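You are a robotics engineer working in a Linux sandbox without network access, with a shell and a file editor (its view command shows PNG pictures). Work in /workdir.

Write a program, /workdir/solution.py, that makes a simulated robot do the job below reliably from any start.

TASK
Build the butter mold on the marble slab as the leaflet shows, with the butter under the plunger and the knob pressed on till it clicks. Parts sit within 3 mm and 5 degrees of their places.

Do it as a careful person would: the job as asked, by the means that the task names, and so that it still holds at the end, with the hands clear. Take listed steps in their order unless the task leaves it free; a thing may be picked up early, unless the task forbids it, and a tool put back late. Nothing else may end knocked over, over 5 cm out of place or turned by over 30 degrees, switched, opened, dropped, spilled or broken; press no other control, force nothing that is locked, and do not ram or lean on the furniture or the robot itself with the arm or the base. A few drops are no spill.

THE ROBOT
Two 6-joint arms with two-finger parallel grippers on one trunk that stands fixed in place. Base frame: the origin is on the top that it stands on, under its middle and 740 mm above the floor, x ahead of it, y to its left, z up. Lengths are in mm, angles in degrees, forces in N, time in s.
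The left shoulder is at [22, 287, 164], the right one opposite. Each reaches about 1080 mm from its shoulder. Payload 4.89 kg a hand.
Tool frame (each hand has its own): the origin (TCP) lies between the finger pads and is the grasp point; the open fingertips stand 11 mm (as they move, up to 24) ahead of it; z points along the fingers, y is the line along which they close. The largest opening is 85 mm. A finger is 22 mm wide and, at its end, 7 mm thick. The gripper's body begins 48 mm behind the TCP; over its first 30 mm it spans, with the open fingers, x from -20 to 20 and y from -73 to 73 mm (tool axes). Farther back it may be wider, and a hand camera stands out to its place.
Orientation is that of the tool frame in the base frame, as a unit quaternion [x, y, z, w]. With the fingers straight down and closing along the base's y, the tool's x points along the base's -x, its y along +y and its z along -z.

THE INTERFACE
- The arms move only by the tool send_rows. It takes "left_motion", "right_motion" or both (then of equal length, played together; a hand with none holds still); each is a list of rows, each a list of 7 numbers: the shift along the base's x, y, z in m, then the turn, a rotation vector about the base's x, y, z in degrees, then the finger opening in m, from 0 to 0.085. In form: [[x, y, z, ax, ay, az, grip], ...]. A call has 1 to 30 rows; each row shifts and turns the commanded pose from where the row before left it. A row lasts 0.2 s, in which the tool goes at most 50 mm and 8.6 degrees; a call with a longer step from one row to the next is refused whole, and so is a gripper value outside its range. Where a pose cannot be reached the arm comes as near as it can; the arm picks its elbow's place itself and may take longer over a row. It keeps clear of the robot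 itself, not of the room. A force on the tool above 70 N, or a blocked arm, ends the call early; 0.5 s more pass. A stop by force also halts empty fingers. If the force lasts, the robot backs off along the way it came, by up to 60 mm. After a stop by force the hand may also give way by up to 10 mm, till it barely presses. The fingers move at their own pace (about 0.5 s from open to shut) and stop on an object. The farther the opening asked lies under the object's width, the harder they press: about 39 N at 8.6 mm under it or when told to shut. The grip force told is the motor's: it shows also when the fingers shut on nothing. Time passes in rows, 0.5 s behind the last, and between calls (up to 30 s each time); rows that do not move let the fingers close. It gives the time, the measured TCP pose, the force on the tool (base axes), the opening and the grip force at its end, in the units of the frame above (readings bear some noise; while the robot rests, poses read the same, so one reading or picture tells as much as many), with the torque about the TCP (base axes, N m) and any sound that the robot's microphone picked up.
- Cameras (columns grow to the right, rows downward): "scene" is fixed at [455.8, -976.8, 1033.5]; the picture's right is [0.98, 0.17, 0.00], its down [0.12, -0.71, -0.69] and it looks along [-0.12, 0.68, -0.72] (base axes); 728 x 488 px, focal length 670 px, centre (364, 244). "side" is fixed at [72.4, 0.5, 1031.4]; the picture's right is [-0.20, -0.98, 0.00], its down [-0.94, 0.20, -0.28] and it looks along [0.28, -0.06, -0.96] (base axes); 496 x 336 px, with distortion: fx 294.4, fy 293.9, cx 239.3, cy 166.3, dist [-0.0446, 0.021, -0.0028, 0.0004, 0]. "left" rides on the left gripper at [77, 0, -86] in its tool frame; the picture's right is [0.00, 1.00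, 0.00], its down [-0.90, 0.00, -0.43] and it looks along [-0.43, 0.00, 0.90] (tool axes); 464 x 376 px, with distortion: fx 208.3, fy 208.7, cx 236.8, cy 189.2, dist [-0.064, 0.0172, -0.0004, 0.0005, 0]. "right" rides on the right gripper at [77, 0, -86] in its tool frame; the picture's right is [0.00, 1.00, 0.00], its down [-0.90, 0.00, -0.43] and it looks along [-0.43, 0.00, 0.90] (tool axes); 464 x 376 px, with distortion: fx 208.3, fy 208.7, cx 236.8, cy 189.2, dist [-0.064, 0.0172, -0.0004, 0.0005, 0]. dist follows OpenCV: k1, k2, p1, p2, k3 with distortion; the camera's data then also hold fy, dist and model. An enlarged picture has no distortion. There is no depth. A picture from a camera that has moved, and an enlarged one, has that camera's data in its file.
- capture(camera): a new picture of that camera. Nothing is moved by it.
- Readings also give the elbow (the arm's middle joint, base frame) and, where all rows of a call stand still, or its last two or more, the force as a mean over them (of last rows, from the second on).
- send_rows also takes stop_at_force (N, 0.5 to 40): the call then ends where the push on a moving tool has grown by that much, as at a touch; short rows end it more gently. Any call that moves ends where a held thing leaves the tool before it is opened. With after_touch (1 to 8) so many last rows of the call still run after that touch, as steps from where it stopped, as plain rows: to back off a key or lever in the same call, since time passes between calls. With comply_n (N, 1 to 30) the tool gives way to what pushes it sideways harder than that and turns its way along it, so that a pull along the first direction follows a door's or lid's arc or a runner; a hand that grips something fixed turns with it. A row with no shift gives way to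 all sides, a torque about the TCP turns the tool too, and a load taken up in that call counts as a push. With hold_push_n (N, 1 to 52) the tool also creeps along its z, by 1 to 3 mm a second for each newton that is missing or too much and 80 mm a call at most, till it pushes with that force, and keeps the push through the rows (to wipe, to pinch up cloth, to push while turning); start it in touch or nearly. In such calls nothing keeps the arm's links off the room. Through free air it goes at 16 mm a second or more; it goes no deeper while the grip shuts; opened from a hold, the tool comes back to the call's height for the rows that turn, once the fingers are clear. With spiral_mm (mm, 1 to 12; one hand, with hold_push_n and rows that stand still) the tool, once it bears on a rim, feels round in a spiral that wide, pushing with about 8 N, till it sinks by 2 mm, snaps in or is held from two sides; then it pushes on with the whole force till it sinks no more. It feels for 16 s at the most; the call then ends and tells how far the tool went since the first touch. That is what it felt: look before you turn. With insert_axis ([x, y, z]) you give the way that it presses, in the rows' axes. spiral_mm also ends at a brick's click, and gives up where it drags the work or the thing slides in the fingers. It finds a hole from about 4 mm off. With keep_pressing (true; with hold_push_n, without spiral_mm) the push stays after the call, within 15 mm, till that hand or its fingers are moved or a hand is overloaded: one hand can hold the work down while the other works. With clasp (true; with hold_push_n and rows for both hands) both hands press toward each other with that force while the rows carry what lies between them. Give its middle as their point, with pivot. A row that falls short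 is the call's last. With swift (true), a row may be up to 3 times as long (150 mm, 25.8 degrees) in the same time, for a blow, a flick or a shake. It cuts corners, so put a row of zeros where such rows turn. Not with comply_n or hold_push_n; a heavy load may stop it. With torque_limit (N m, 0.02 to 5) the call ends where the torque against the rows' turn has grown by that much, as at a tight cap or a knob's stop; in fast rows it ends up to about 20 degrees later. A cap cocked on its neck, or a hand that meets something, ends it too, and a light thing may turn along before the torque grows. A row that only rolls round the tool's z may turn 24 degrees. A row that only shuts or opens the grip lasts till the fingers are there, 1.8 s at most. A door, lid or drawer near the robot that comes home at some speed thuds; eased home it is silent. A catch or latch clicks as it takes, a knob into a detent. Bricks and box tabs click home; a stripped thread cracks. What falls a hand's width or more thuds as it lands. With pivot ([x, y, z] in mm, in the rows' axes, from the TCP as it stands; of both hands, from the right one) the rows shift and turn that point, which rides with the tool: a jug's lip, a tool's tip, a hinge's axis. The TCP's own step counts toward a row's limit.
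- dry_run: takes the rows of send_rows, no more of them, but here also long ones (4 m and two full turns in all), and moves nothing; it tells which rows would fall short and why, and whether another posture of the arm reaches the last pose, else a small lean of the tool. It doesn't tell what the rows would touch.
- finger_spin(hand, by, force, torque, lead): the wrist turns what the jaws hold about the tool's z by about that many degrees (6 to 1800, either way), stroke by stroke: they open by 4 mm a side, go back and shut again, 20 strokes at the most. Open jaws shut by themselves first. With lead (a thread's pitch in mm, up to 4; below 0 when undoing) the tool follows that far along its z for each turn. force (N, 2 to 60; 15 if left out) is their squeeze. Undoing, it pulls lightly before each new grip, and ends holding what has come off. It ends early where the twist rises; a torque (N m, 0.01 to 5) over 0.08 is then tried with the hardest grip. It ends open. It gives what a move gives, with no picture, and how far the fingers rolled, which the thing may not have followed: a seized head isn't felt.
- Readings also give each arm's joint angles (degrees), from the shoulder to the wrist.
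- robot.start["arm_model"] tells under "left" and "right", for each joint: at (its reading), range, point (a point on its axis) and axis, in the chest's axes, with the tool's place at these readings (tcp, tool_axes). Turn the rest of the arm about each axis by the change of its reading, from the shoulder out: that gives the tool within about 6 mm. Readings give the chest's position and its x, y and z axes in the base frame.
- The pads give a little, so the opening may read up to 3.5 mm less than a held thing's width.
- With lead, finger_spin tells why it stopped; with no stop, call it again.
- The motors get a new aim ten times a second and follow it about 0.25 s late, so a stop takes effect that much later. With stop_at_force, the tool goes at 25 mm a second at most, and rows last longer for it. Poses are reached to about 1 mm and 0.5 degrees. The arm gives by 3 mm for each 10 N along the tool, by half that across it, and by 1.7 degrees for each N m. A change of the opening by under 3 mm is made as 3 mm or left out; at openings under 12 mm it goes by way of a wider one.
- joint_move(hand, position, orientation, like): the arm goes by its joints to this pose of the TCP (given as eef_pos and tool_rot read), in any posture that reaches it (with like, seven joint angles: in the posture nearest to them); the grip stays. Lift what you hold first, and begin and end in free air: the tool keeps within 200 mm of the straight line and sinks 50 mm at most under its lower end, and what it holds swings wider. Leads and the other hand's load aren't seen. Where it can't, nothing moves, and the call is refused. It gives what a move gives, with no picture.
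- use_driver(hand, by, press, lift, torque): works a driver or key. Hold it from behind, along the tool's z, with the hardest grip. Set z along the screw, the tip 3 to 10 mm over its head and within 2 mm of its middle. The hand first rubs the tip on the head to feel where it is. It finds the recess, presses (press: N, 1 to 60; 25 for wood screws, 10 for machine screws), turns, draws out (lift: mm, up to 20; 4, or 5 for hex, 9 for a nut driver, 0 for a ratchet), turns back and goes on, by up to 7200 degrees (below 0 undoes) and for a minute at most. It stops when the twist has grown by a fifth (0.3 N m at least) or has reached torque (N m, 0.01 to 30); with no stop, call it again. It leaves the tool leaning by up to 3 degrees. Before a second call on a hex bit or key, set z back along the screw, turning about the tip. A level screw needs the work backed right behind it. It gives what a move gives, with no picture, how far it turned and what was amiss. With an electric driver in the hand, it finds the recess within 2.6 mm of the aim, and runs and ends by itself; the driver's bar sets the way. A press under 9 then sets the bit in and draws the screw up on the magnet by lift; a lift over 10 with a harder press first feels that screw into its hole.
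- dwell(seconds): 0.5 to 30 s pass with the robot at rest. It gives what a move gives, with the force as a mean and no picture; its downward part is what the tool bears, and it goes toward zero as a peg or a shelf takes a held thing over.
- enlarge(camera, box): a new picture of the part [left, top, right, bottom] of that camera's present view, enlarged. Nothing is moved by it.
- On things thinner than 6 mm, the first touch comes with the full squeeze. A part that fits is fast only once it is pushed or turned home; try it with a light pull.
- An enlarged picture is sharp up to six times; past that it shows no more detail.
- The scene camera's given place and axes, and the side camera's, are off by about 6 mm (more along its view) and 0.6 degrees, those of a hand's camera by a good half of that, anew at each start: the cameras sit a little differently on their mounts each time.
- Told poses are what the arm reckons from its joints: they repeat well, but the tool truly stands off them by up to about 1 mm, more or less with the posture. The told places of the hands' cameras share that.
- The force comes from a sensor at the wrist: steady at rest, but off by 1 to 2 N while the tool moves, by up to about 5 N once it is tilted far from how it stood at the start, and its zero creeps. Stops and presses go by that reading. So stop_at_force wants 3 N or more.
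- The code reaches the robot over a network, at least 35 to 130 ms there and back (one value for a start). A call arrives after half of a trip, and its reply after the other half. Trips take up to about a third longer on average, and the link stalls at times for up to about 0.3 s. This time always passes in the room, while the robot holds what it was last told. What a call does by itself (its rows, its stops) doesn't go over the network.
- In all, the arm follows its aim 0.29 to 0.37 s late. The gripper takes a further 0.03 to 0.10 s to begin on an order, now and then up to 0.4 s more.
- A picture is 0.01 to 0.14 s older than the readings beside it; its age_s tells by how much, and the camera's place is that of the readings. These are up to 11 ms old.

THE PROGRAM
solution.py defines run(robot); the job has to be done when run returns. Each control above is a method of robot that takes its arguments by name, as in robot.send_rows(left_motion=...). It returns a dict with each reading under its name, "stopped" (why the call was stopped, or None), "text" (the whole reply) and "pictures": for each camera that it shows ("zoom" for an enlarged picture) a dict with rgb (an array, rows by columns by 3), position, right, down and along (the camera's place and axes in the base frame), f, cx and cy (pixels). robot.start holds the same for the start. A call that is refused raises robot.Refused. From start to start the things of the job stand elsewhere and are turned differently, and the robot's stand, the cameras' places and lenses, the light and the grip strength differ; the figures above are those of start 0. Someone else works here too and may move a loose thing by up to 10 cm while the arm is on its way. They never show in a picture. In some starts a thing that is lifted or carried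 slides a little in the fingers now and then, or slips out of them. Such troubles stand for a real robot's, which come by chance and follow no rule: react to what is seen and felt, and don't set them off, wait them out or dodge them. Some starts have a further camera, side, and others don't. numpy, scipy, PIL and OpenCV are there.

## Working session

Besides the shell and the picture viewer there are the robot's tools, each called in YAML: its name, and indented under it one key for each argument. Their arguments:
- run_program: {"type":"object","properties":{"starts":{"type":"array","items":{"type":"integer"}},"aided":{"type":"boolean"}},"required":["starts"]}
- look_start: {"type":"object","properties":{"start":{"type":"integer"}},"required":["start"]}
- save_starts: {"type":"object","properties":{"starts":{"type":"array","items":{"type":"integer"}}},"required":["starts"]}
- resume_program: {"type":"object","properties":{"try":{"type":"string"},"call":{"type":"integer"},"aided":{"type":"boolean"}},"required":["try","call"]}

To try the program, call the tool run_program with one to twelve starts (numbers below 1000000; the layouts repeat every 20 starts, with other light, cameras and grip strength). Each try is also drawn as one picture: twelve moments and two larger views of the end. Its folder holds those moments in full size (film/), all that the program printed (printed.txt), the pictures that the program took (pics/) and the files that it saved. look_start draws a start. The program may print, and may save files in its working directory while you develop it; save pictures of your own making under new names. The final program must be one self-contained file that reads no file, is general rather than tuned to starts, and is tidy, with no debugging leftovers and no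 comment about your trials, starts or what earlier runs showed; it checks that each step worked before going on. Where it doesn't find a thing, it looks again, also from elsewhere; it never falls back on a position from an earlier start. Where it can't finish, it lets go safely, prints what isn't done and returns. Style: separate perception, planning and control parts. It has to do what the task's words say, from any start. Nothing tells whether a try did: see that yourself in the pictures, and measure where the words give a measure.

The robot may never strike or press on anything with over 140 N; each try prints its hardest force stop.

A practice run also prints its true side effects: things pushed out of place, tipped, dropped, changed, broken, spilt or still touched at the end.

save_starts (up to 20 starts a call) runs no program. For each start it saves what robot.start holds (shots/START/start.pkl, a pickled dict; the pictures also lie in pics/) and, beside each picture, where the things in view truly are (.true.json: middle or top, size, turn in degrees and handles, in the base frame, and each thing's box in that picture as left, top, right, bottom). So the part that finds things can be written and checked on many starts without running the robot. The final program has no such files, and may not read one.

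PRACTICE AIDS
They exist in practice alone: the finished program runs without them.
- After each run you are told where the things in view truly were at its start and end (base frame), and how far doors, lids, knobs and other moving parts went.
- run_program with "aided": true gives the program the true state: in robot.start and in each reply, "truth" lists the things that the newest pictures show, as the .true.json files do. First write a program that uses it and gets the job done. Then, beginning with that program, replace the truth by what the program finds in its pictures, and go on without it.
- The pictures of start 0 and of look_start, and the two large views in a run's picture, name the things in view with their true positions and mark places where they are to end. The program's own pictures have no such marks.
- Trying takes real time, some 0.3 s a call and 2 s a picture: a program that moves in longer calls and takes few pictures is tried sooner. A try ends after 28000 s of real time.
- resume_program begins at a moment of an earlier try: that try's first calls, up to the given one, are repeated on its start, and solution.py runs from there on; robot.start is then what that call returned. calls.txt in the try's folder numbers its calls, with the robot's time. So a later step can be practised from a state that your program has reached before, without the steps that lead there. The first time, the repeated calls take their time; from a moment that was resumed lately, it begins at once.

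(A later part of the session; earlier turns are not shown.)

```bash
cd /workdir && cat src/30_planning.py
```

```text
# ======================================================================================
# Planning
# ======================================================================================

HANDS = ("right", "left")
OTHER = {"right": "left", "left": "right"}
# The left arm is the mirror image of the right one.
MIRROR = {"right": np.array([1.0, 1.0, 1.0]), "left": np.array([1.0, -1.0, 1.0])}
SHOULDER = np.array([60.0, -420.0, 164.0])
UPPER_ARM, FOREARM, WRIST_SIDE, WRIST_AHEAD, HAND_LENGTH = 425, 392, 134, 100, 242
# Joint ranges, less a reserve and less the postures in which the wrist or the elbow is singular.
JOINT_RANGE = np.array([[-100, 120], [-85, 105], [15, 161], [-60, 267], [22, 158], [-170, 170]])
LINK_RADII = np.array([75, 60, 60, 50, 55, 38, 40, 40, 40])
ALL_LINKS = np.arange(9)
WIDE_OPEN = 85.0
SELF_MARGIN = 37
MARGIN_BETWEEN_ARMS = 75
TRAVEL_MARGIN = 14
SLIDE_MARGIN = 12
TRAVEL_FLOOR = 62       # with the margin, this clears any loose part, wherever it has been put
MEETING_SPOTS = ((330, 0, 260), (270, 0, 230), (380, 0, 340))
REARED_JOINTS = np.array([25, -18, 72, 100, 90, 0])
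HOME = {"right": shift(300, -250, 350) @ DOWN, "left": shift(300, 330, 350) @ DOWN}


def joints_for(hand, tools):
    """Inverse kinematics in the arm's usual posture; NaN where a pose is out of reach."""
    x, _, z, tcp = (np.reshape(tools, (-1, 4, 4))[:, :3] * MIRROR[hand][:, None]).transpose(2, 0, 1)
    wrist = tcp - HAND_LENGTH * z - SHOULDER
    with np.errstate(invalid="ignore"):
        pan = np.arctan2(wrist[:, 1], wrist[:, 0]) - np.arcsin(WRIST_SIDE / length(wrist[:, :2]))
        out = np.c_[np.cos(pan), np.sin(pan), 0 * pan]
        side = np.cross(UP, out)
        ahead = unit(np.cross(z, side))
        far, high = ((wrist - WRIST_AHEAD * ahead) * out).sum(1), (wrist - WRIST_AHEAD * ahead) @ UP
        elbow = np.arccos((far ** 2 + high ** 2 - UPPER_ARM ** 2 - FOREARM ** 2)
                          / (2 * UPPER_ARM * FOREARM))
    lift = np.arctan2(far, high) - np.arctan2(FOREARM * np.sin(elbow),
                                              UPPER_ARM + FOREARM * np.cos(elbow))
    pitch = lift + elbow + np.arctan2(ahead @ UP, (ahead * out).sum(1))
    swing = np.radians(angle(z, side))
    roll = np.arctan2((np.cross(-ahead, x) * z).sum(1), -(ahead * x).sum(1))
    return np.degrees(np.c_[pan, lift, elbow, pitch, swing, roll])


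def arm_at(hand, joints):
    """Forward kinematics: the tool poses, and both ends of each link's capsule."""
    pan, lift, elbow, pitch, swing, roll = np.radians(np.reshape(joints, (-1, 6))).T[..., None]
    out = np.c_[np.cos(pan), np.sin(pan), 0 * pan]
    side = np.cross(UP, out)
    upper, fore, ahead = (np.sin(a) * out + np.cos(a) * UP
                          for a in (lift, lift + elbow, lift + elbow - pitch + np.pi / 2))
    z = np.cos(swing) * side - np.sin(swing) * np.cross(ahead, side)
    x = -np.cos(roll) * ahead - np.sin(roll) * np.cross(z, ahead)
    shoulder = SHOULDER + 0 * out
    bend = shoulder + UPPER_ARM * upper + 7 * side
    end = bend + FOREARM * fore
    wrist = end + (WRIST_SIDE - 7) * side + WRIST_AHEAD * ahead
    links = np.array([
        (shoulder - 160 * UP, shoulder - 100 * UP), (shoulder - 100 * UP, shoulder + 20 * UP),
        (shoulder + 38 * side, shoulder + 158 * side),
        (shoulder + 138 * side, shoulder + 138 * side + 400 * upper),
        (bend + 10 * side, bend + 140 * side), (bend, end), (end - 20 * side, end + 120 * side),
        (wrist - 110 * ahead, wrist + 10 * ahead), (wrist - 20 * z, wrist + 100 * z)])
    x, z, tcp = (vector * MIRROR[hand] for vector in (x, z, wrist + HAND_LENGTH * z))
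    tools = np.tile(np.eye(4), (len(x), 1, 1))
    tools[:, :3] = np.stack([x, np.cross(z, x), z, tcp], 2)
    return tools, links.transpose(2, 0, 1, 3) * MIRROR[hand]


def in_range(joints):
    return np.all((joints > JOINT_RANGE[:, 0]) & (joints < JOINT_RANGE[:, 1]), axis=-1)


def carried(tools, points):
    """The points of the tool frame at each of the tool poses."""
    return points @ tools[:, :3, :3].transpose(0, 2, 1) + tools[:, None, :3, 3]


def link_balls(links, which):
    """Balls that fill the chosen links: their centres and radii."""
    parts = np.linspace(0, 1, 9)[:, None]
    centres = links[:, which, None, 0] * (1 - parts) + links[:, which, None, 1] * parts
    return centres.reshape(len(links), -1, 3), np.repeat(LINK_RADII[which], len(parts))


def hand_balls(tools, opening):
    """Balls that fill the gripper: their centres and radii."""
    half, tip = opening / 2, fingertip_reach(opening)
    balls = np.array([(0, 0, -120, 42), (0, 0, -90, 42), (82, 0, -99, 20), (55, 0, -108, 16),
                      (0, 0, -55, 24), (-47, 0, -103, 16)]
                     + [ball for s in (1, -1) for ball in (
                         (0, s * (40 + half / 4), -58, 23), (0, s * (half + 10), tip - 38, 17),
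                         (0, s * (half + 6), tip - 11, 12))])
    return carried(tools, balls[:, :3]), balls[:, 3]


def joined(*groups):
    return np.concatenate([g[0] for g in groups], 1), np.concatenate([g[1] for g in groups])


def gap_to_links(balls, links, which):
    """For each posture, the least gap between the balls and the chosen links."""
    start = links[:, None, which, 0]
    axis = links[:, None, which, 1] - start
    offset = balls[0][:, :, None] - start
    along = ((offset * axis).sum(-1) / (axis * axis).sum(-1)).clip(0, 1)
    gaps = length(offset - along[..., None] * axis) - balls[1][:, None] - LINK_RADII[which]
    return gaps.min((1, 2))


def reachable(hand, tools, opening):
    """Which tool poses the arm can take without coming near itself."""
    joints = joints_for(hand, tools)
    good = in_range(joints)
    if good.any():
        tools, links = arm_at(hand, joints[good])
        fist = hand_balls(tools, opening)
        good[good] = np.minimum.reduce([
            gap_to_links(joined(link_balls(links, [6, 7, 8]), fist), links, [0, 1, 2, 3]),
            gap_to_links(link_balls(links, [5]), links, [0, 1, 2]),
            gap_to_links(fist, links, [5])]) > SELF_MARGIN
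    return good


@dataclass
class Stance:
    """A hand's pose and opening, and the thing it holds with that thing's pose in the tool."""
    hand: str
    tool: np.ndarray
    opening: float
    load: Thing = None
    hold: np.ndarray = field(default_factory=lambda: np.eye(4))

    def fingers(self, with_housing=True):
        return Thing(gripper(round(self.opening), with_housing), self.tool)

    def links(self):
        return arm_at(self.hand, joints_for(self.hand, self.tool))[1]

    def limbs(self, count):
        """The arm's first links as things that hide what lies behind them."""
        things = []
        for (start, end), radius in zip(self.links[0, :count], LINK_RADII):
            along = Rotation.align_vectors([end - start], [UP])[0].as_matrix()
            things.append(Thing(rod(radius, round(length(end - start))), pose(along, start)))
        return things


def resting(hand):
    return Stance(hand, HOME[hand], WIDE_OPEN)


def reared(hand):
    """The arm drawn up high, which lets the other one work close to its base."""
    return Stance(hand, arm_at(hand, REARED_JOINTS)[0][0], WIDE_OPEN)


def screens(stance, other):
    """The parts of the robot that may block the view of the stance's camera."""
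    return [stance.fingers(with_housing=False), other.fingers()] + stance.limbs(6) + other.limbs(9)


class Space:
    """The free space of one arm among the things, beside the other arm in any of its stances."""

    def __init__(self, scene, stance, others, moved=None):
        """Moved maps things to poses at which they are to be thought of instead."""
        self.scene, self.stance, self.others = scene, stance, others
        self.things = [Thing(thing.shape, (moved or {}).get(thing, thing.pose))
                       for thing in scene.things if thing is not stance.load]
        self.things += [other.fingers() for other in others]

    def room(self, points, horizon, floor=0):
        """How far the points are from the floor, the wall and the things."""
        distances = [thing.distance(points, horizon) for thing in self.things]
        return np.min(distances + [points[:, 2] - floor, self.scene.wall - points[:, 0]], axis=0)

    def clears(self, tools, skin, margin, floor):
        return all(self.room(carried(some, skin).reshape(-1, 3), margin + 1, floor).min() >= margin
                   for some in np.array_split(tools, len(tools) // 8 + 1))

    def fits(self, tools, margin, floor=0):
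        """Whether the arm can take all these poses, the gripper keeping the margin."""
        hand, opening = self.stance.hand, self.stance.opening
        tools = np.reshape(tools, (-1, 4, 4))
        joints = joints_for(hand, tools)
        if not reachable(hand, tools, opening).all() or np.any(abs(np.diff(joints, axis=0)) > 30):
            return False
        links = arm_at(hand, joints)[1]
        arm = link_balls(links, ALL_LINKS[2:])
        for other in self.others:
            if gap_to_links(arm, other.links, ALL_LINKS).min() < MARGIN_BETWEEN_ARMS or min(
                    gap_to_links(hand_balls(tools, opening), other.links, ALL_LINKS).min(),
                    gap_to_links(hand_balls(other.tool[None], other.opening), links, ALL_LINKS).min()
            ) < SELF_MARGIN:
                return False
        if np.any(self.room(arm[0].reshape(-1, 3), 80) < np.tile(arm[1], len(tools)) + 18):
            return False
        return self.clears(tools, gripper(round(opening)).skin, margin, floor)

    def is_open(self, tools, margin=TRAVEL_MARGIN):
        """Whether hand and load can travel through these poses, high over all loose parts."""
        tools, stance = np.reshape(tools, (-1, 4, 4)), self.stance
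        if not self.fits(tools, margin, TRAVEL_FLOOR):
            return False
        if stance.load is None:
            return True
        skin = apply(stance.hold, stance.load.shape.skin)
        balls = carried(tools, skin[::5]), np.zeros(len(skin[::5]))
        own = arm_at(stance.hand, joints_for(stance.hand, tools))[1]
        gaps = [gap_to_links(balls, other.links, ALL_LINKS).min() for other in self.others]
        return (min(gap_to_links(balls, own, ALL_LINKS[:7]).min(), *gaps) > 15
                and self.clears(tools, skin, margin + SLIDE_MARGIN, TRAVEL_FLOOR - SLIDE_MARGIN))

    def leg(self, start, end):
        """A free way between two poses: straight if it can be, else along the joints."""
        hand = self.stance.hand
        first, last = joints_for(hand, [start, end])
        count = int(max(abs(last - first).max() / 2.5, length(end[:3, 3] - start[:3, 3]) / 15)) + 2
        parts = np.linspace(0, 1, count)[:, None]
        by_joints = arm_at(hand, first + (last - first) * parts)[0]
        straight = by_joints.copy()
        straight[:, :3, 3] = start[:3, 3] + (end[:3, 3] - start[:3, 3]) * parts
        for way in (straight, by_joints):
            if self.is_open(way[1:], TRAVEL_MARGIN - 4):
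                return way
        return None

    def route(self, goal):
        """A list of legs to the goal, or None."""
        hand, start = self.stance.hand, self.stance.tool
        if not self.is_open(goal, TRAVEL_MARGIN - 4):
            return None
        detours = [[]]
        for rise in (40, 90, 150):
            top = max(start[2, 3], goal[2, 3]) + rise - 40
            over = [raised(end, max(top - end[2, 3], rise / 2)) for end in (start, goal)]
            detours += [over[:1], over[1:], over]
        nearby = arm_at(hand, self.scene.chance.normal(
            joints_for(hand, [start, goal]).mean(0), [18, 15, 18, 20, 15, 10], (60, 6)))[0]
        detours += [[HOME[hand]], [raised(start, 60), HOME[hand]]] + [[via] for via in nearby]
        detours += [[raised(start, 60), via, raised(goal, 60)] for via in nearby]
        for vias in detours:
            if not all(self.is_open(via) for via in vias):
                continue
            stops = [start, *vias, goal]
            legs = list(itertools.takewhile(lambda way: way is not None,
                                            map(self.leg, stops, stops[1:])))
            if len(legs) == len(stops) - 1:
                return legs
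        return None

    def way_out(self, directions, least, margin):
        """Where a straight way, along the first direction that does, is in the open; or None."""
        stance = self.stance
        for direction in directions:
            ends = np.array([shift(*(distance * direction)) @ stance.tool
                             for distance in range(least, least + 150, 12)])
            ends = ends[reachable(stance.hand, ends, stance.opening)]
            end = next(filter(self.is_open, ends), None)
            if end is None or not self.fits(line(stance.tool, end), margin):
                continue
            if stance.load is None or direction is UP or self.clears(
                    line(stance.tool, end)[1:], apply(stance.hold, stance.load.shape.skin), 0, 0):
                return end
        return None

    def sees(self, tool, points):
        """The share of the points that nothing hides from the camera at this tool pose."""
        robot = screens(Stance(self.stance.hand, tool, self.stance.opening), self.others[0])
        return 1 - np.any([thing.hides(points, (tool @ CAMERA)[:3, 3], -0.5)
                           for thing in self.things + robot], axis=0).mean()


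def bearing(azimuth, slant):
    """The direction that leans by slant from straight up toward the azimuth."""
    return (turn("z", azimuth) @ turn("y", slant))[:3, 2]


def viewpoints(target, direction, distance):
    """Tool poses whose camera looks at the target from that direction, past the fingers."""
    toward = Rotation.align_vectors([direction], [UP])[0].as_matrix()
    aim = pose(toward, target + distance * direction)
    return np.array([aim @ turn("z", roll) @ DOWN @ turn("y", dip) @ shift(*-CAMERA[:3, 3])
                     for dip in (8, 0) for roll in range(0, 360, 30)])


def sides_to_inspect(earlier):
    """Options for a view of a lying part, from another side than the earlier directions."""
    sides = [(slant, bearing(azimuth, slant)) for azimuth in range(0, 360, 30) for slant in (17, 32)]
    return [(abs(slant - 32) / 20 + sum(max(0, 45 - angle(side, seen)) for seen in earlier) / 8,
             side, 250) for slant, side in sides]


def sides_to_observe(closing):
    """Options for a flat view of a part in the other hand, whose fingers close along that line."""
    return [(abs(slant - 55) / 15 + 1 - abs(bearing(azimuth, 90) @ closing) + farther / 40,
             bearing(azimuth, slant), 260 + farther)
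            for azimuth in range(0, 360, 20) for slant in (40, 55, 65) for farther in (0, 60)]


def plan_view(space, target, options, watch=None):
    """A route to the best viewpoint among options of (cost, direction, distance), or None.

    The points to watch should be in plain sight, and a short way for the joints is preferred.
    """
    stance = space.stance
    watch = target[None] if watch is None else watch
    tools = np.concatenate([viewpoints(target, *option[1:]) for option in options])
    costs = np.repeat([option[0] for option in options], len(tools) // len(options))
    travel = abs(joints_for(stance.hand, tools) - joints_for(stance.hand, stance.tool))
    costs = costs + travel @ [1, 1, 1, 1, 1, 0.5] / 150 + angle(tools[:, :3, 2], -UP) / 60
    usable = np.flatnonzero(in_range(joints_for(stance.hand, tools)))
    usable = usable[reachable(stance.hand, tools[usable], stance.opening)]
    ranked = []
    for index in usable[space.scene.cheapest(costs[usable], 400)]:
        if len(ranked) >= 4 and costs[index] > sorted(ranked)[0][0]:
            break
        if space.is_open(tools[index]):
            ranked.append((costs[index] + 8 * (1 - space.sees(tools[index], watch)), index))
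    for _, index in sorted(ranked)[:6]:
        legs = space.route(tools[index])
        if legs:
            return legs
    return None


@dataclass
class Access:
    """How a hand comes at a part, to take it or to leave it, while the other hand stands by.

    With the fingers at the opening, it moves straight between outside and the tool pose;
    with the part in its fingers, straight between the tool pose and above.
    """
    tool: np.ndarray
    opening: float
    other: Stance
    outside: np.ndarray
    above: np.ndarray = None


def slants_from_base(stance):
    """Directions that lead up and away from the arm's own base."""
    x, y, _ = stance.tool[:3, 3] - SHOULDER * MIRROR[stance.hand]
    return [bearing(np.degrees(np.arctan2(y, x)) + off, slant)
            for slant in (35, 60) for off in (0, 50, -50)]


def approach(scene, stance, other, margin):
    """How the open fingers get round the load at the stance, or away from it; or None."""
    place = {stance.load: stance.tool @ stance.hold}
    for play in (20, 13, 8):
        opening = min(stance.opening + play, WIDE_OPEN)
        space = Space(scene, Stance(stance.hand, stance.tool, opening), [other], place)
        if space.fits(stance.tool, margin):
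            outside = space.way_out([-stance.tool[:3, 2], UP, *slants_from_base(stance)], 45, margin)
            if outside is not None:
                return Access(stance.tool, opening, other, outside)
    return None


def access(scene, stance, other, directions, rise, margin):
    """The approach at the stance, and the load's way out along one of the directions; or None."""
    way = approach(scene, stance, other, margin)
    above = way and Space(scene, stance, [other]).way_out(directions, rise, margin)
    return None if above is None else replace(way, above=above)


def strain(hand, tools):
    """A cost for each tool pose: it grows with the lean and near the ends of the joints' ranges."""
    joints, lean = joints_for(hand, tools), angle(tools[:, :3, 2], -UP)
    reserve = np.minimum(joints - JOINT_RANGE[:, 0], JOINT_RANGE[:, 1] - joints).min(1)
    cost = lean / 30 + (20 - reserve).clip(min=0) / 6 + abs(joints[:, 5]) / 300
    usable = in_range(joints) & (lean < 100)
    usable[usable] = reachable(hand, tools[usable], 40)
    return np.where(usable, cost, np.inf)


@dataclass
class Goal:
    """The poses of which a part is to get one, on a straight way down from entry above it.

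    The fingers stay above the brim; where they have to, they let the part fall the rest.
    """
    poses: np.ndarray
    entry: float
    brim: float = 0.0

    def release(self, target, stance):
        """The stance in which the hand lets its load go."""
        tool = target @ inverse(stance.hold)
        lowest = apply(tool, gripper(round(stance.opening)).corners)[:, 2].min()
        return replace(stance, tool=raised(tool, max(0, self.brim - lowest)))

    def strains(self, hand, grip_tools):
        """For each grip, the least strain with which the hand could place the part."""
        tools = (self.poses @ grip_tools[:, None]).reshape(-1, 4, 4)
        return strain(hand, tools).reshape(len(grip_tools), -1).min(1)


def seating(scene, step):
    seat = scene.seat(step)
    brim = seat[2, 3] + step.entry + 2 if step.shape is BUTTER else 0
    return Goal(seat @ step.shape.symmetries, step.entry, brim)


def free_spots(scene, part):
    """The roomiest spots on the table and the tray that lie apart and near the slab."""
    spots = [(x, y, 0) for x in range(160, 480, 20) for y in range(-380, 400, 20)]
    for tray in scene.loose(TRAY):
        spots += list(apply(tray.pose, [(x, y, 8) for x in (-40, 0, 40) for y in (10, 40)]))
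    spots = np.array(spots, float)
    room = np.min([thing.distance(spots + 2 * UP, 150) for thing in scene.things
                   if thing is not part and thing.shape is not TRAY], axis=0)
    for tray in scene.loose(TRAY):
        room = np.where(spots[:, 2] < 4, np.minimum(room, tray.distance(spots, 150)), room)
    chosen = []
    for index in np.argsort(length(spots - scene.slab.centre) / 8 - room.clip(max=110)):
        if room[index] > 35 and all(length(spots[index] - spot) > 70 for spot in chosen):
            chosen.append(spots[index])
    return chosen[:7]


def parking(scene, part, rest):
    """The goal of laying the part down on a free spot, in that way of resting."""
    shape, others = part.shape, [thing for thing in scene.things if thing is not part]
    lying = [shift(*spot) @ turn("z", yaw) @ shape.grounded(rest)
             for spot in free_spots(scene, part) for yaw in range(0, 360, 30)]
    clear = [place for place in lying if all(
        thing.distance(apply(raised(place, 9), shape.skin), 9).min() > 8 for thing in others)]
    return Goal((np.reshape(clear, (-1, 1, 4, 4)) @ shape.symmetries).reshape(-1, 4, 4), 5)


@dataclass
class Handover:
    """The taker's stance, and how the fingers of each hand get round the part or away from it."""
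    taker: Stance
    giving: Access
    taking: Access


@dataclass
class Delivery:
    """How a held part gets to its target: through the handovers, then by the access."""
    target: np.ndarray
    way: Access
    handovers: tuple = ()


def plan_placing(scene, stance, goal):
    """The delivery of the held part to the cheapest of the goal's poses; or None."""
    for index in scene.cheapest(strain(stance.hand, goal.poses @ inverse(stance.hold)), 12):
        target = goal.poses[index]
        way = access(scene, goal.release(target, stance), resting(OTHER[stance.hand]), [UP],
                     round(goal.entry) + 20, 1.5)
        if way:
            return Delivery(target, way)
    return None


def holding(hand, part, grip):
    return Stance(hand, part.pose @ grip.tool, grip.width, part, inverse(grip.tool))


@functools.lru_cache(maxsize=None)
def fists_on(shape):
    """For each of the shape's grips, the centres of the open gripper's balls."""
    return np.concatenate([hand_balls(grip.tool[None], grip.width + 10)[0] for grip in shape.grips])


def plan_meeting(scene, giver, taker):
    """The handover at a place in the air where both hands can hold the part; or None."""
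    middle = shift(*-giver.load.shape.centre)
    places = np.concatenate([shift(*spot) @ ALL_TURNS @ middle for spot in MEETING_SPOTS])
    costs = sum(strain(stance.hand, places @ inverse(stance.hold)) for stance in (giver, taker))
    for index in scene.cheapest(costs, 20):
        one, two = (replace(stance, tool=places[index] @ inverse(stance.hold))
                    for stance in (giver, taker))
        taking = approach(scene, two, one, 3)
        giving = taking and approach(scene, one, two, 3)
        if giving and all(Space(scene, stance, [resting(OTHER[stance.hand])]).is_open(stance.tool)
                          for stance in (one, two)):
            return Handover(two, giving, taking)
    return None


def plan_delivery(scene, giver, goal, handovers):
    """The delivery of the held part with so many changes of hands; or None."""
    if not handovers:
        return plan_placing(scene, giver, goal)
    shape, hand = giver.load.shape, OTHER[giver.hand]
    centres, radii = hand_balls(inverse(giver.hold)[None], giver.opening + 10)
    gaps = (length(fists_on(shape)[:, :, None] - centres) - radii - radii[:, None]).min((1, 2))
    costs = np.where(gaps > 0, shape.grip_costs + (10 - gaps).clip(min=0) / 3, np.inf)
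    if handovers == 1:
        indices = scene.cheapest(costs + goal.strains(hand, shape.grip_tools), 40)
    else:
        indices = scene.cheapest(costs, 150)[::5]
    for index in indices:
        taker = holding(hand, giver.load, shape.grips[index])
        rest = plan_delivery(scene, taker, goal, handovers - 1)
        first = rest and plan_meeting(scene, giver, taker)
        if first:
            return replace(rest, handovers=(first, *rest.handovers))
    return None


def finger_room(scene, part, tool, width):
    """How far the fingers, a little open round the part, are from the other things."""
    points = apply(tool, gripper(round(width) + 8, False).skin)
    return min(thing.distance(points, 10).min() for thing in scene.things if thing is not part)


def pickings(scene, parts, goal=None):
    """The stances in which a hand can take one of the parts, with their accesses, cheapest first.

    With a goal, only those from which the hand may reach that too.
    """
    stances, costs = [], []
    for hand, part in itertools.product(HANDS, parts):
        shape = part.shape
        stances += [holding(hand, part, grip) for grip in shape.grips]
        costs += list(strain(hand, part.pose @ shape.grip_tools) + shape.grip_costs
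                      + length(part.centre - HOME[hand][:3, 3]) / 200
                      + (goal.strains(hand, shape.grip_tools) if goal else 0))
    ranked = [stances[index] for index in scene.cheapest(np.array(costs))]
    roomy = (stance for stance in ranked if stance.fingers().corners[:, 2].min() > 0.5
             and finger_room(scene, stance.load, stance.tool, stance.opening) > 1)
    for stand_by, some in zip((resting, reared), itertools.tee(roomy)):
        for stance in some:
            way = access(scene, stance, stand_by(OTHER[stance.hand]),
                         [UP, *slants_from_base(stance)], 30, 1)
            if way:
                yield stance, way


def plan_pick(scene, parts, goal):
    """The stance, the access and the delivery that bring one of the parts to the goal; or None."""
    for handovers, count in ((0, 40), (1, 12), (2, 3)):
        for stance, way in itertools.islice(pickings(scene, parts, None if handovers else goal), count):
            delivery = plan_delivery(scene, stance, goal, handovers)
            if delivery:
                return stance, way, delivery
    return None


def plan_touch(scene, part, opening, leans, travel=np.zeros(3)):
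    """The access with which fingertips stand on the part's top and can then travel; or None.

    Gives the hand too. Fingers that are apart should stand in line with the part's length.
    """
    plumb = part.centre + np.arange(80, -30, -0.25)[:, None] * UP
    top = plumb[np.argmax(part.distance(plumb, 1) <= 0)]
    ways = [grip for yaw in range(0, 180, 15) for grip in grips(opening, top, 0, leans, turn("z", yaw))]
    tools = np.array([grip.tool for grip in ways])
    extra = [grip.cost for grip in ways] - abs(tools[:, :3, 1] @ part.pose[:3, 0]) * opening / 5
    costs = np.array([strain(hand, tools) + strain(hand, shift(*travel) @ tools) + extra
                      for hand in HANDS])
    for side, index in zip(*np.unravel_index(scene.cheapest(costs.ravel(), 150), costs.shape)):
        hand, tool = HANDS[side], tools[index]
        stance, other = Stance(hand, raised(tool, 3), opening), resting(OTHER[hand])
        space = Space(scene, stance, [other])
        if space.fits(line(stance.tool, shift(*travel) @ stance.tool), 0.5):
            outside = space.way_out([UP, *slants_from_base(stance)], 20, 0.5)
            if outside is not None:
                return hand, Access(tool, opening, other, outside)
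    return None


def drags_into_the_clear(scene, part):
    """Level ways for a hemmed-in part, first those that leave the most room for a grip."""
    shape, others = part.shape, [thing for thing in scene.things if thing is not part]
    tools = part.pose @ shape.grip_tools
    upright = [index for index in np.argsort(angle(tools[:, :3, 2], -UP) / 5 + shape.grip_costs)
               if apply(tools[index], gripper(shape.grips[index].width).corners)[:, 2].min() > 0][:24]

    def room(travel):
        points = apply(raised(part.pose, 2.5), shape.skin) + travel
        return min(thing.distance(points, 3).min() for thing in others)

    def merit(travel):
        moved = shift(*travel) @ tools[upright]
        strains = np.min([strain(hand, moved) for hand in HANDS], axis=0).clip(max=12)
        rooms = [finger_room(scene, part, tool, shape.grips[index].width)
                 for tool, index in zip(moved, upright)]
        return (max(np.clip(rooms, -8, 8) - strains) - length(travel) / 50
                - length(part.centre + travel - scene.slab.centre) / 150)

    least, travels = min(0, room(0)) - 1, []
    for azimuth in heading(part.pose) + np.arange(0, 360, 22.5):
        steps = np.arange(5, 141, 5)[:, None] * bearing(azimuth, 90)
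        travels += list(itertools.takewhile(lambda travel: room(travel) > least, steps))[1::3]
    return sorted(travels, key=merit, reverse=True)
```

```bash
cd /workdir && cat src/40_control.py
```

```text
# ======================================================================================
# Control
# ======================================================================================

STILL = np.zeros(6)


def steps_between(tools):
    """The shifts and turns, in base axes, that lead from each pose to the next."""
    turns = Rotation.from_matrix(tools[1:, :3, :3] @ tools[:-1, :3, :3].transpose(0, 2, 1))
    return np.c_[np.diff(tools[:, :3, 3], axis=0), turns.as_rotvec(degrees=True)]


class Arms:
    """Sends rows to the robot and keeps its latest readings.

    The joints stick, so a tool comes to rest about half a millimetre off its aim, now to this
    side and now to that. Moves are therefore reckoned from the aim, which readings only refine.
    """

    def __init__(self, robot):
        self.robot = robot
        self.reading = dict(robot.start)
        self.asked = {hand: self.gap(hand) for hand in HANDS}
        self.aims = {hand: self.tool(hand) for hand in HANDS}
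        self.clicked = False

    def tool(self, hand):
        return pose(Rotation.from_quat(self.reading[f"{hand}_tool_rot"]).as_matrix(),
                    self.reading[f"{hand}_eef_pos"])

    def gap(self, hand):
        return float(np.clip(self.reading[f"{hand}_finger_gap"], 0, WIDE_OPEN))

    def grips_something(self, hand):
        return self.reading[f"{hand}_gripper_force"] > 1.5 and self.gap(hand) > 4

    def send(self, hand, steps, **options):
        """Runs steps of a shift and a turn in base axes; tells whether a stop ended them."""
        for first in range(0, len(steps), 30):
            some = np.array(steps[first:first + 30])
            rows = np.c_[some[:, :3] / 1000, some[:, 3:], np.full(len(some), self.asked[hand] / 1000)]
            try:
                reply = self.robot.send_rows(**{f"{hand}_motion": rows.tolist()}, **options)
            except self.robot.Refused as refusal:
                raise Trouble(f"a move of the {hand} hand was refused: {refusal}") from refusal
            self.reading.update(reply)
            self.clicked |= any(text.startswith("heard") and ("click" in text or "snap" in text)
                                for text in reply["text"].splitlines())
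            self.follow_aim(hand, some, reply["stopped"])
            if reply["stopped"]:
                return True
        return False

    def follow_aim(self, hand, steps, stopped):
        """Moves the aim along the steps; after a stop, only as far as the tool got."""
        path, tool = [self.aims[hand]], self.tool(hand)
        for step in np.repeat(steps, 8, axis=0) / 8:
            path.append(pose(twist(step)[:3, :3] @ path[-1][:3, :3], path[-1][:3, 3] + step[:3]))
        aim = min(path, key=lambda aim: length(untwist(inverse(aim) @ tool))) if stopped else path[-1]
        off = untwist(inverse(aim) @ tool)
        self.aims[hand] = aim @ twist(off * (0.2 if abs(off).max() < 3 else 1))

    def travel(self, hand, legs, pace=40.0):
        """Follows the legs at the pace (mm a row), pausing so as not to cut their corners."""
        steps = []
        for leg in [np.r_[[self.aims[hand]], legs[0][1:]], *legs[1:]]:
            fine = steps_between(leg)
            effort = np.maximum(length(fine[:, :3]) / pace, length(fine[:, 3:]) / min(8, pace / 4))
            every = max(1, int(1 / max(effort.max(), 1e-6)))
            stops = leg[np.unique(np.r_[np.arange(0, len(leg), every), len(leg) - 1])]
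            steps += [*steps_between(stops), STILL]
        if self.send(hand, steps + [STILL]):
            self.send(hand, [STILL] * 3)
            raise Trouble(f"the {hand} hand was stopped on its way")
        miss = untwist(inverse(legs[-1][-1]) @ self.tool(hand))
        if length(miss[:3]) > 8 or length(miss[3:]) > 3:
            raise Trouble(f"the {hand} hand did not get where it was sent")

    def glide(self, hand, goal, pace=15.0):
        self.travel(hand, [line(self.tool(hand), goal, pace / 2)], pace)

    def feel(self, hand, goal, force, pace=4.0):
        """Goes straight to the goal unless it meets the force; tells whether it did meet it."""
        steps = steps_between(line(self.aims[hand], goal, pace))
        return self.send(hand, steps, stop_at_force=force)

    def press(self, hand, force):
        self.send(hand, [STILL] * 12, hold_push_n=force)

    def ease_in(self, hand):
        """Pushes the held part down lightly, letting chamfers guide it."""
        self.send(hand, [STILL] * 8, hold_push_n=7, comply_n=2, insert_axis=(-UP).tolist())
        self.aims[hand] = self.tool(hand)

    def spiral(self, hand):
        """Lets the held part feel round on a rim until it drops in, and pushes it down."""
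        self.send(hand, [STILL] * 3, hold_push_n=9, spiral_mm=3, insert_axis=(-UP).tolist())
        self.aims[hand] = self.tool(hand)

    def rise(self, hand, height):
        self.send(hand, [*steps_between(line(np.eye(4), shift(0, 0, height))), STILL])

    def set_fingers(self, hand, opening):
        opening = float(np.clip(opening, 0, WIDE_OPEN))
        if abs(opening - self.asked[hand]) > 1:
            self.asked[hand] = opening
            self.send(hand, [STILL] * 2)

    def picture(self, hand, box):
        return self.robot.enlarge(camera=hand, box=[int(round(v)) for v in box])["pictures"]["zoom"]
```

```bash
cd /workdir && cat src/50_job.py
```

```text
# ======================================================================================
# Job
# ======================================================================================

TRIES = 12
BUTTER_SQUEEZE = 5.5                    # about 8 N, which holds the butter and leaves no dent
PRESS_FORCES = (14, 22, 30, 38, 46, 52)
LOOKOUTS = {"right": [HOME["right"], shift(220, -200, 350) @ DOWN, shift(380, -120, 380) @ DOWN],
            "left": [HOME["left"], shift(260, 160, 380) @ DOWN, shift(380, 200, 380) @ DOWN]}


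class Mover:
    """Moves the hands, and what they hold, among the known things."""

    def __init__(self, arms, scene):
        self.arms, self.scene = arms, scene
        self.loads, self.holds = dict.fromkeys(HANDS), dict.fromkeys(HANDS, np.eye(4))

    @property
    def holder(self):
        return next((hand for hand in HANDS if self.loads[hand] is not None), None)

    def stance(self, hand):
        tool, load = self.arms.tool(hand), self.loads[hand]
        if load is not None:
            load.pose = tool @ self.holds[hand]
        return Stance(hand, tool, self.arms.gap(hand), load, self.holds[hand])

    def space(self, hand, *later_stances):
        return Space(self.scene, self.stance(hand), [self.stance(OTHER[hand]), *later_stances])

    def withdraw(self, hand):
        """Takes the hand straight out into the open, if it is not there."""
        space, tool = self.space(hand), self.arms.tool(hand)
        if not space.is_open(tool, TRAVEL_MARGIN - 4):
            directions = (UP, -tool[:3, 2]) if self.loads[hand] else (-tool[:3, 2], UP)
            ends = (space.way_out(directions, 15, margin) for margin in (0, -12))
            self.arms.glide(hand, next((end for end in ends if end is not None), raised(tool, 50)))

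    def go(self, hand, goal):
        if abs(untwist(inverse(goal) @ self.arms.tool(hand))).max() < 2:
            return
        self.withdraw(hand)
        legs = self.space(hand).route(goal)
        if legs is None:
            raise Trouble(f"there is no free way for the {hand} hand")
        self.arms.travel(hand, legs, 40 if self.loads[hand] is None else 25)

    def go_home(self):
        """Sends the empty hands home, the one that is in the other's way first."""
        hands = [hand for hand in HANDS if self.loads[hand] is None]
        for hand in hands:
            self.withdraw(hand)
        for hand in sorted(hands, key=lambda hand: self.space(hand).route(HOME[hand]) is None):
            self.go(hand, HOME[hand])
            self.arms.set_fingers(hand, WIDE_OPEN)

    def go_viewing(self, hand, target, options, watch=None, later_stances=()):
        legs = plan_view(self.space(hand, *later_stances), target, options, watch)
        if legs:
            self.arms.travel(hand, legs)
        return bool(legs)

    def leave_start(self):
        """Lifts the hands over the leaflet's height, then takes them home."""
        for hand in HANDS:
            tool = self.arms.tool(hand)
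            self.arms.glide(hand, raised(tool, max(5, HOME[hand][2, 3] - tool[2, 3])), 30)
        self.go_home()

    def confirm_held(self):
        hand = self.holder
        if hand and not self.arms.grips_something(hand):
            part, self.loads[hand] = self.loads[hand], None
            self.scene.lose(part)
            raise Trouble(f"the {part} slipped out of the fingers")


class Surveyor:
    """Looks with the hands' cameras to keep the scene known."""

    def __init__(self, mover, lenses):
        self.mover, self.arms, self.scene, self.lenses = mover, mover.arms, mover.scene, lenses
        self.gains, self.mounts = {}, {hand: np.eye(4) for hand in HANDS}

    def look(self, hand, target=None, radius=None):
        """A view of all that the hand's camera sees, or of that radius around the target."""
        stance, lens = self.mover.stance(hand), self.lenses[hand]
        size = np.array(lens["rgb"].shape[1::-1])
        corner, extent = np.zeros(2), size
        if target is not None:
            local = apply(inverse(stance.tool @ CAMERA), target)
            focus = lens["f"] / max(local[2], 30)
            extent = size * np.clip(2 * radius * focus / size[1], 1 / 6, 1)
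            middle = [lens["cx"], lens["cy"]] + focus * local[:2]
            corner = (middle - extent / 2).clip(0, size - extent)
        picture = self.arms.picture(hand, [*corner, *(corner + extent)])
        if hand not in self.gains:
            self.gains[hand] = white_balance(picture["rgb"])
        return View(picture, self.gains[hand], self.mounts[hand],
                    screens(stance, self.mover.stance(OTHER[hand])))

    def look_at(self, hand, thing, border=15):
        return self.look(hand, thing.centre, thing.shape.radius + border)

    def lookouts(self, hands):
        """Takes the hands to one lookout after another, and gives the one that has arrived."""
        for index, hand in itertools.product(range(len(LOOKOUTS["left"])), hands):
            if index and not self.mover.space(hand).route(LOOKOUTS[hand][index]):
                self.mover.go_home()
            self.mover.go(hand, LOOKOUTS[hand][index])
            yield hand

    def spot(self, shape, hand, askew):
        """The best agreement and pose of the shape among the unexplained patches of its colour."""
        scene, wide, fixture = self.scene, self.look(hand), shape in (SLAB, TRAY, RACK)
        evidence = evidence_for(shape.colour, wide, scene.things, scene.wall)
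        least = 0.2 * (shape.radius * wide.scale(wide.onto_level(wide.size / 2, 20))) ** 2
        found = [(0, None)]
        for pixel in blobs_in(evidence, least):
            supports = [0] if fixture else supports_under(scene, wide, pixel)
            rough = [guess for support in supports for score, guess in best_guesses(
                shape, poses_under(shape, wide, pixel, support, askew), [wide], [evidence], 8)
                if score > 0.25]
            if rough:
                trial = Thing(shape, rough[0])
                found.append((best_fit(trial, rough, [self.look_at(hand, trial, 30)], scene.things,
                                       LEVEL if fixture else GROUNDED), trial.pose))
        return max(found, key=lambda entry: entry[0])

    def find(self, thing):
        """Looks for the thing all over the table; tells whether it was found."""
        self.scene.lose(thing)
        hands = HANDS if thing.shape in (TRAY, BUTTER, PLUNGER, YOKE, KNOB) else HANDS[::-1]
        for askew in (False, True) if thing.shape.grips else (False,):
            for hand in self.lookouts(hands):
                score, place = self.spot(thing.shape, hand, askew)
                if score > SEEN:
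                    self.scene.regain(thing, place)
                    return True
        return False

    def find_leaflet(self):
        for _ in self.lookouts(HANDS):
            leaflet = leaflet_in([self.look(hand) for hand in HANDS])
            if leaflet is not None:
                self.scene.things.append(leaflet)
                self.scene.wall = leaflet.pose[0, 3] + 175
                return
        raise Trouble("the leaflet is not to be seen")

    def calibrate(self, hand):
        """Finds how the hand's camera sits on its mount, from several views of the slab."""
        slab, things = self.scene.slab, self.scene.things
        self.mover.go_home()
        if not self.find(slab):
            raise Trouble("the slab is not to be seen")
        views = [self.look_at(hand, slab)]
        for azimuth, slant, distance in ((180, 30, 280), (70, 25, 240), (-70, 25, 260), (0, 5, 220)):
            options = [(abs(off) / 30, bearing(azimuth + off, slant), distance)
                       for off in (0, -30, 30)]
            if self.mover.go_viewing(hand, slab.centre, options):
                views.append(self.look_at(hand, slab))
        change = fit({slab: LEVEL}, views, things, (14, 12, *COARSE, 1), MOUNT_ERROR)
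        if len(views) < 3 or agreement(slab, views, things) < SURE:
            raise Trouble(f"the views of the {hand} camera do not agree")
        self.mounts[hand] = self.mounts[hand] @ change

    def survey(self):
        persist(self.scene, self.mover.leave_start)
        persist(self.scene, self.find_leaflet)
        for hand in HANDS:
            persist(self.scene, self.calibrate, hand)
        persist(self.scene, self.mover.go_home)
        for shape in [step.shape for step in STEPS] + [RACK, TRAY]:
            persist(self.scene, self.find, Thing(shape))

    def review(self, shape):
        """From home, notices what has been moved; finds that again, and lost parts of the shape."""
        scene = self.scene
        sought = [thing for thing in scene.lost if thing.shape is shape]
        for hand in HANDS:
            loose = [thing for thing in scene.things if thing.shape.colour and thing not in scene.mold]
            sought += gone_from(self.look(hand), loose, scene.things)
            for thing in sought:
                scene.lose(thing)
        for thing in sought:
            self.find(thing)
            self.mover.go_home()

    def two_views(self, part):
        """Views of the part from two sides, by the nearer hand."""
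        hand = min(HANDS, key=lambda hand: length(HOME[hand][:3, 3] - part.centre))
        views = []
        self.mover.go_home()
        for _ in range(2):
            options = sides_to_inspect([view.eye - part.centre for view in views])
            if self.mover.go_viewing(hand, part.centre, options, part.corners[::7] + 12 * UP):
                views.append(self.look_at(hand, part, 20))
        return views or [self.look_at(hand, part, 20)]

    def inspect(self, part):
        """Finds the exact pose of a loose part."""
        if locate(part, self.two_views(part), self.scene) < SURE:
            self.scene.lose(part)
            raise Trouble(f"the {part} does not lie where it was seen")

    def inspect_level(self, part):
        """Finds where a part lies on the floor of the mold."""
        scene, hand = self.scene, "right"
        self.mover.go_home()
        self.mover.go_viewing(hand, part.centre, [(0, UP, 190), (1, UP, 240)], part.corners[::7] + 30 * UP)
        views = [self.look_at(hand, part, 25)]
        fit({scene.slab: FIXED, **dict.fromkeys(scene.built, SNUG), part: LEVEL}, views, scene.things,
            FINE + (0.7,))

    def confirm_unmoved(self, hand, part):
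        expected = part.pose
        score = best_fit(part, [expected], [self.look_at(hand, part)], self.scene.things, GROUNDED)
        distance, degrees = part.deviation(expected)
        part.pose = expected
        if score < SEEN or distance > 5 or degrees > 8:
            raise Trouble(f"the {part} has moved")

    def measure(self, part, target, guesses=(), freedom=FREE):
        """Fits the part and the mold to a view of each camera; gives the part's agreement."""
        scene, goal = self.scene, apply(target, part.shape.centre)
        radius = max(part.shape.radius + length(part.centre - goal) / 2 + 15, 65)
        middle, expected = (part.centre + goal) / 2, part.pose
        views = [self.look(hand, middle, radius) for hand in HANDS]
        if best_fit(part, [expected], views, scene.things, freedom) < PLAIN and guesses:
            best_fit(part, [expected, *guesses], views, scene.things, freedom)
        fit({scene.slab: FIXED, **dict.fromkeys(scene.built, SNUG), part: freedom}, views,
            scene.things, FINE + (0.7,))
        return agreement(part, views, scene.things)

    def measure_hold(self, hand, target):
        """Finds how the part truly sits in the fingers; if it has slid far, plans have to change."""
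        self.mover.confirm_held()
        stance = self.mover.stance(hand)
        part = stance.load
        if self.measure(part, target, slid_poses(stance.tool, stance.hold)) < SEEN:
            raise Trouble(f"the {part} is not to be seen in the fingers")
        distance, degrees = part.deviation(stance.tool @ stance.hold)
        part.pose = Thing(part.shape, stance.tool @ stance.hold).nearest(part.pose)
        self.mover.holds[hand] = inverse(stance.tool) @ part.pose
        if distance > 6 or degrees > 7:
            raise Trouble(f"the {part} has slid in the fingers")


class Builder:
    """Carries out the leaflet's steps."""

    def __init__(self, robot):
        self.arms, self.scene = Arms(robot), Scene()
        self.mover = Mover(self.arms, self.scene)
        self.eyes = Surveyor(self.mover, robot.start["pictures"])
        self.puts_left = 0

    def choose(self, step):
        """The loose part for the step, with its pose known exactly."""
        self.eyes.review(step.shape)
        parts = self.scene.loose(step.shape)
        if not parts:
            raise Trouble(f"the {step.shape.name} is not to be seen")
        nearest = min(parts, key=lambda part: part.deviation(self.scene.seat(step))[0])
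        plan = None
        if len(parts) > 1 and nearest.deviation(self.scene.seat(step))[0] > 100:
            plan = plan_pick(self.scene, parts, seating(self.scene, step))
        part = plan[0].load if plan else nearest
        self.eyes.inspect(part)
        return part

    def grasp(self, stance, way):
        """From outside, moves the open fingers round the stance's load and closes them."""
        arms, hand, part = self.arms, stance.hand, stance.load
        if arms.feel(hand, part.pose @ inverse(stance.hold), 6, 4):
            arms.glide(hand, way.outside)
            raise Trouble(f"the fingers met something on the way to the {part}")
        arms.set_fingers(hand, stance.opening - (BUTTER_SQUEEZE if part.shape is BUTTER else 10))
        if not arms.grips_something(hand) or abs(arms.gap(hand) - stance.opening + 1) > 3.5:
            arms.set_fingers(hand, way.opening)
            arms.glide(hand, way.outside)
            raise Trouble(f"the fingers did not close on the {part}")
        self.mover.loads[hand], self.mover.holds[hand] = part, stance.hold

    def release(self, hand, way):
        """Opens the fingers and takes them away from the part."""
        self.arms.set_fingers(hand, way.opening)
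        self.mover.loads[hand] = None
        self.arms.glide(hand, way.outside @ inverse(way.tool) @ self.arms.tool(hand))

    def pick(self, stance, way):
        arms, mover, hand = self.arms, self.mover, stance.hand
        mover.go(way.other.hand, way.other.tool)
        arms.set_fingers(hand, way.opening)
        mover.go(hand, way.outside)
        self.eyes.confirm_unmoved(hand, stance.load)
        self.grasp(stance, way)
        arms.glide(hand, way.above, 10)
        mover.confirm_held()

    def hand_over(self, handover):
        arms, mover, taker = self.arms, self.mover, handover.taker
        giver = OTHER[taker.hand]
        mover.go(taker.hand, HOME[taker.hand])
        mover.go(giver, handover.giving.tool)
        arms.set_fingers(taker.hand, handover.taking.opening)
        mover.go(taker.hand, handover.taking.outside)
        self.eyes.measure_hold(giver, taker.tool @ taker.hold)
        self.grasp(taker, handover.taking)
        self.release(giver, handover.giving)
        mover.go_home()
        mover.confirm_held()

    def touch(self, hand, way):
        """Sets the fingertips down on a part's top."""
        arms = self.arms
        self.mover.go_home()
        arms.set_fingers(hand, way.opening)
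        self.mover.go(hand, way.outside)
        if (arms.feel(hand, raised(way.tool, 5), 4) or not arms.feel(hand, raised(way.tool, -7), 3, 1)):
            raise Trouble("the part is not felt where it was seen")

    def drag(self, part, travels):
        """Slides the part under the fingertips by the first of the travels that a hand can make."""
        for travel in travels[:20]:
            plan = plan_touch(self.scene, part, 20, spread(50, 25), travel)
            if plan:
                break
        else:
            raise Trouble(f"no finger can get at the {part}")
        arms, (hand, way) = self.arms, plan
        self.touch(hand, way)
        start = raised(arms.tool(hand), -1.2)
        arms.glide(hand, start)
        arms.feel(hand, shift(*travel) @ start, 10, min(4, length(travel) / 4))
        part.pose = shift(*(arms.tool(hand) - start)[:2, 3], 0) @ part.pose
        arms.rise(hand, 8)
        self.mover.withdraw(hand)

    def post_observer(self, hand, goal, delivery):
        """Puts the other hand where its camera sees the held part and its place from the side."""
        stance, target, way = self.mover.stance(hand), delivery.target, delivery.way
        shape = stance.load.shape
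        self.mover.go_viewing(
            OTHER[hand], apply(target, shape.centre) + goal.entry / 2 * UP,
            sides_to_observe(way.tool[:3, 1]),
            apply(raised(target, goal.entry + 5), shape.corners[::5]),
            [replace(stance, tool=way.tool), replace(stance, tool=way.outside)])

    def align(self, hand, step, target):
        """Brings the part just over its place, watching it; gives that place as last seen."""
        arms, mover, part = self.arms, self.mover, self.mover.loads[hand]
        for _ in range(4):
            self.eyes.measure_hold(hand, target)
            target = part.nearest(self.scene.seat(step))
            over = raised(target, step.entry + 4)
            miss = steps_between(np.array([part.pose, over]))[0]
            tool = over @ inverse(mover.holds[hand])
            if max(length(miss[:2]), length(miss[3:])) > 3:
                arms.glide(hand, raised(tool, max(5, -miss[2])), 8)
            if arms.feel(hand, tool, 8, 5):
                mover.confirm_held()
                raise Trouble(f"the {part} met something over its place")
            if length(miss[:3]) < 2 and length(miss[3:]) < 1.5:
                break
        return target

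    def lower(self, hand, bottom, beyond):
        """Lowers the part to that height of the tool, or up to beyond it; tells whether it did."""
        arms = self.arms
        for remedy in (None, arms.ease_in, arms.spiral, arms.spiral):
            if remedy:
                remedy(hand)
            arms.feel(hand, raised(arms.aims[hand], bottom - beyond - arms.aims[hand][2, 3]), 4, 1.5)
            self.mover.confirm_held()
            if arms.clicked or arms.tool(hand)[2, 3] - bottom < 2.5:
                return True
        return False

    def put(self, step, goal, delivery):
        """Seats the held part."""
        arms, mover, hand = self.arms, self.mover, self.mover.holder
        part = mover.loads[hand]
        mover.go(hand, delivery.way.above)
        self.post_observer(hand, goal, delivery)
        target = self.align(hand, step, delivery.target)
        over, bottom = arms.tool(hand), goal.release(target, mover.stance(hand)).tool
        if not self.lower(hand, bottom[2, 3], 0 if goal.brim else 2):
            arms.feel(hand, raised(arms.aims[hand], over[2, 3] - arms.aims[hand][2, 3] + 10), 15)
            raise Trouble(f"the {part} does not go down into its place")
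        self.release(hand, delivery.way)
        part.pose = target
        if self.eyes.measure(part, target, freedom=LEVEL if goal.brim else FREE) < SEEN:
            self.scene.lose(part)
            raise Trouble(f"the {part} is not to be seen where it was let go")

    def centre(self, step, part):
        """Slides the butter, which has play between the boards, to the middle of the mold."""
        for _ in range(3):
            self.eyes.inspect_level(part)
            target = part.nearest(self.scene.slab.pose @ step.place)
            travel = (apply(target, part.shape.centre) - part.centre) * [1, 1, 0]
            if not 1.5 < length(travel) < 7:
                return
            self.drag(part, [travel])

    def let_go(self):
        """Lays the held part down by feel, on a free spot if there is a way to one."""
        arms, mover, scene, hand = self.arms, self.mover, self.scene, self.mover.holder
        stance = mover.stance(hand)
        part = stance.load
        plans = (plan_placing(scene, stance, parking(scene, part, rest)) for rest in part.shape.rests)
        plan = next(filter(None, plans), None)
        if plan:
            with contextlib.suppress(Trouble):
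                mover.go(hand, plan.way.above)
        tool = arms.tool(hand)
        arms.feel(hand, raised(tool, -tool[2, 3]), 5)
        arms.set_fingers(hand, arms.gap(hand) + 20)
        mover.loads[hand] = None
        mover.withdraw(hand)
        scene.lose(part)

    def sits(self, step, part):
        distance, degrees = part.deviation(self.scene.slab.pose @ step.place)
        return distance < 3 and degrees < 4.5

    def replan(self, goal):
        """A new delivery for a part that is still held; failing that, lays the part down."""
        mover, self.puts_left = self.mover, self.puts_left - 1
        plans = (plan_delivery(self.scene, mover.stance(mover.holder), goal, handovers)
                 for handovers in range(3 if self.puts_left > 0 else 0))
        delivery = next(filter(None, plans), None)
        if delivery is None:
            self.let_go()
            raise Trouble("the part had to be laid down again")
        return delivery

    def fetch(self, part, goal):
        """Takes the part up and gives its delivery; one that is hemmed in is slid into the clear."""
        plan = plan_pick(self.scene, [part], goal)
        if plan is None:
            self.drag(part, drags_into_the_clear(self.scene, part))
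            raise Trouble(f"the {part} had to be slid into the clear")
        stance, way, delivery = plan
        self.puts_left = 4
        self.pick(stance, way)
        return delivery

    def advance(self, step):
        """Brings a part for the step into its place."""
        mover, goal = self.mover, seating(self.scene, step)
        mover.confirm_held()
        mover.go_home()
        part = mover.loads[mover.holder] if mover.holder else self.choose(step)
        if mover.holder or part.deviation(self.scene.seat(step))[0] > (7 if goal.brim else 3):
            delivery = self.replan(goal) if mover.holder else self.fetch(part, goal)
            for handover in delivery.handovers:
                self.hand_over(handover)
            self.put(step, goal, delivery)
        if goal.brim:
            self.centre(step, part)
        if not self.sits(step, part):
            raise Trouble(f"the {part} is not in its place yet")
        self.scene.built.append(part)

    def press_knob(self):
        """Presses on the knob with shut fingertips, harder and harder until it clicks."""
        arms = self.arms
        if arms.clicked:
            return
        plan = plan_touch(self.scene, self.scene.built[-1], 0, (0,))
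        if plan is None:
            raise Trouble("no hand can press on the knob")
        hand, way = plan
        self.touch(hand, way)
        for force in PRESS_FORCES:
            if not arms.clicked:
                arms.press(hand, force)
        arms.rise(hand, 35)
        if not arms.clicked:
            raise Trouble("the knob has not clicked")

    def build(self):
        self.eyes.survey()
        for step in STEPS[len(self.scene.built):]:
            persist(self.scene, self.advance, step)
        persist(self.scene, self.press_knob)


def persist(scene, action, *arguments):
    """Does the action, trying again after trouble."""
    for scene.setbacks in range(TRIES):
        try:
            return action(*arguments)
        except Trouble as trouble:
            print(f"Trying again: {trouble}.")
    raise Trouble("the same step went wrong too often")


def run(robot):
    builder = Builder(robot)
    try:
        builder.build()
    except Trouble as trouble:
        print(f"Stopped: {trouble}.")
    builder.mover.go_home()
```

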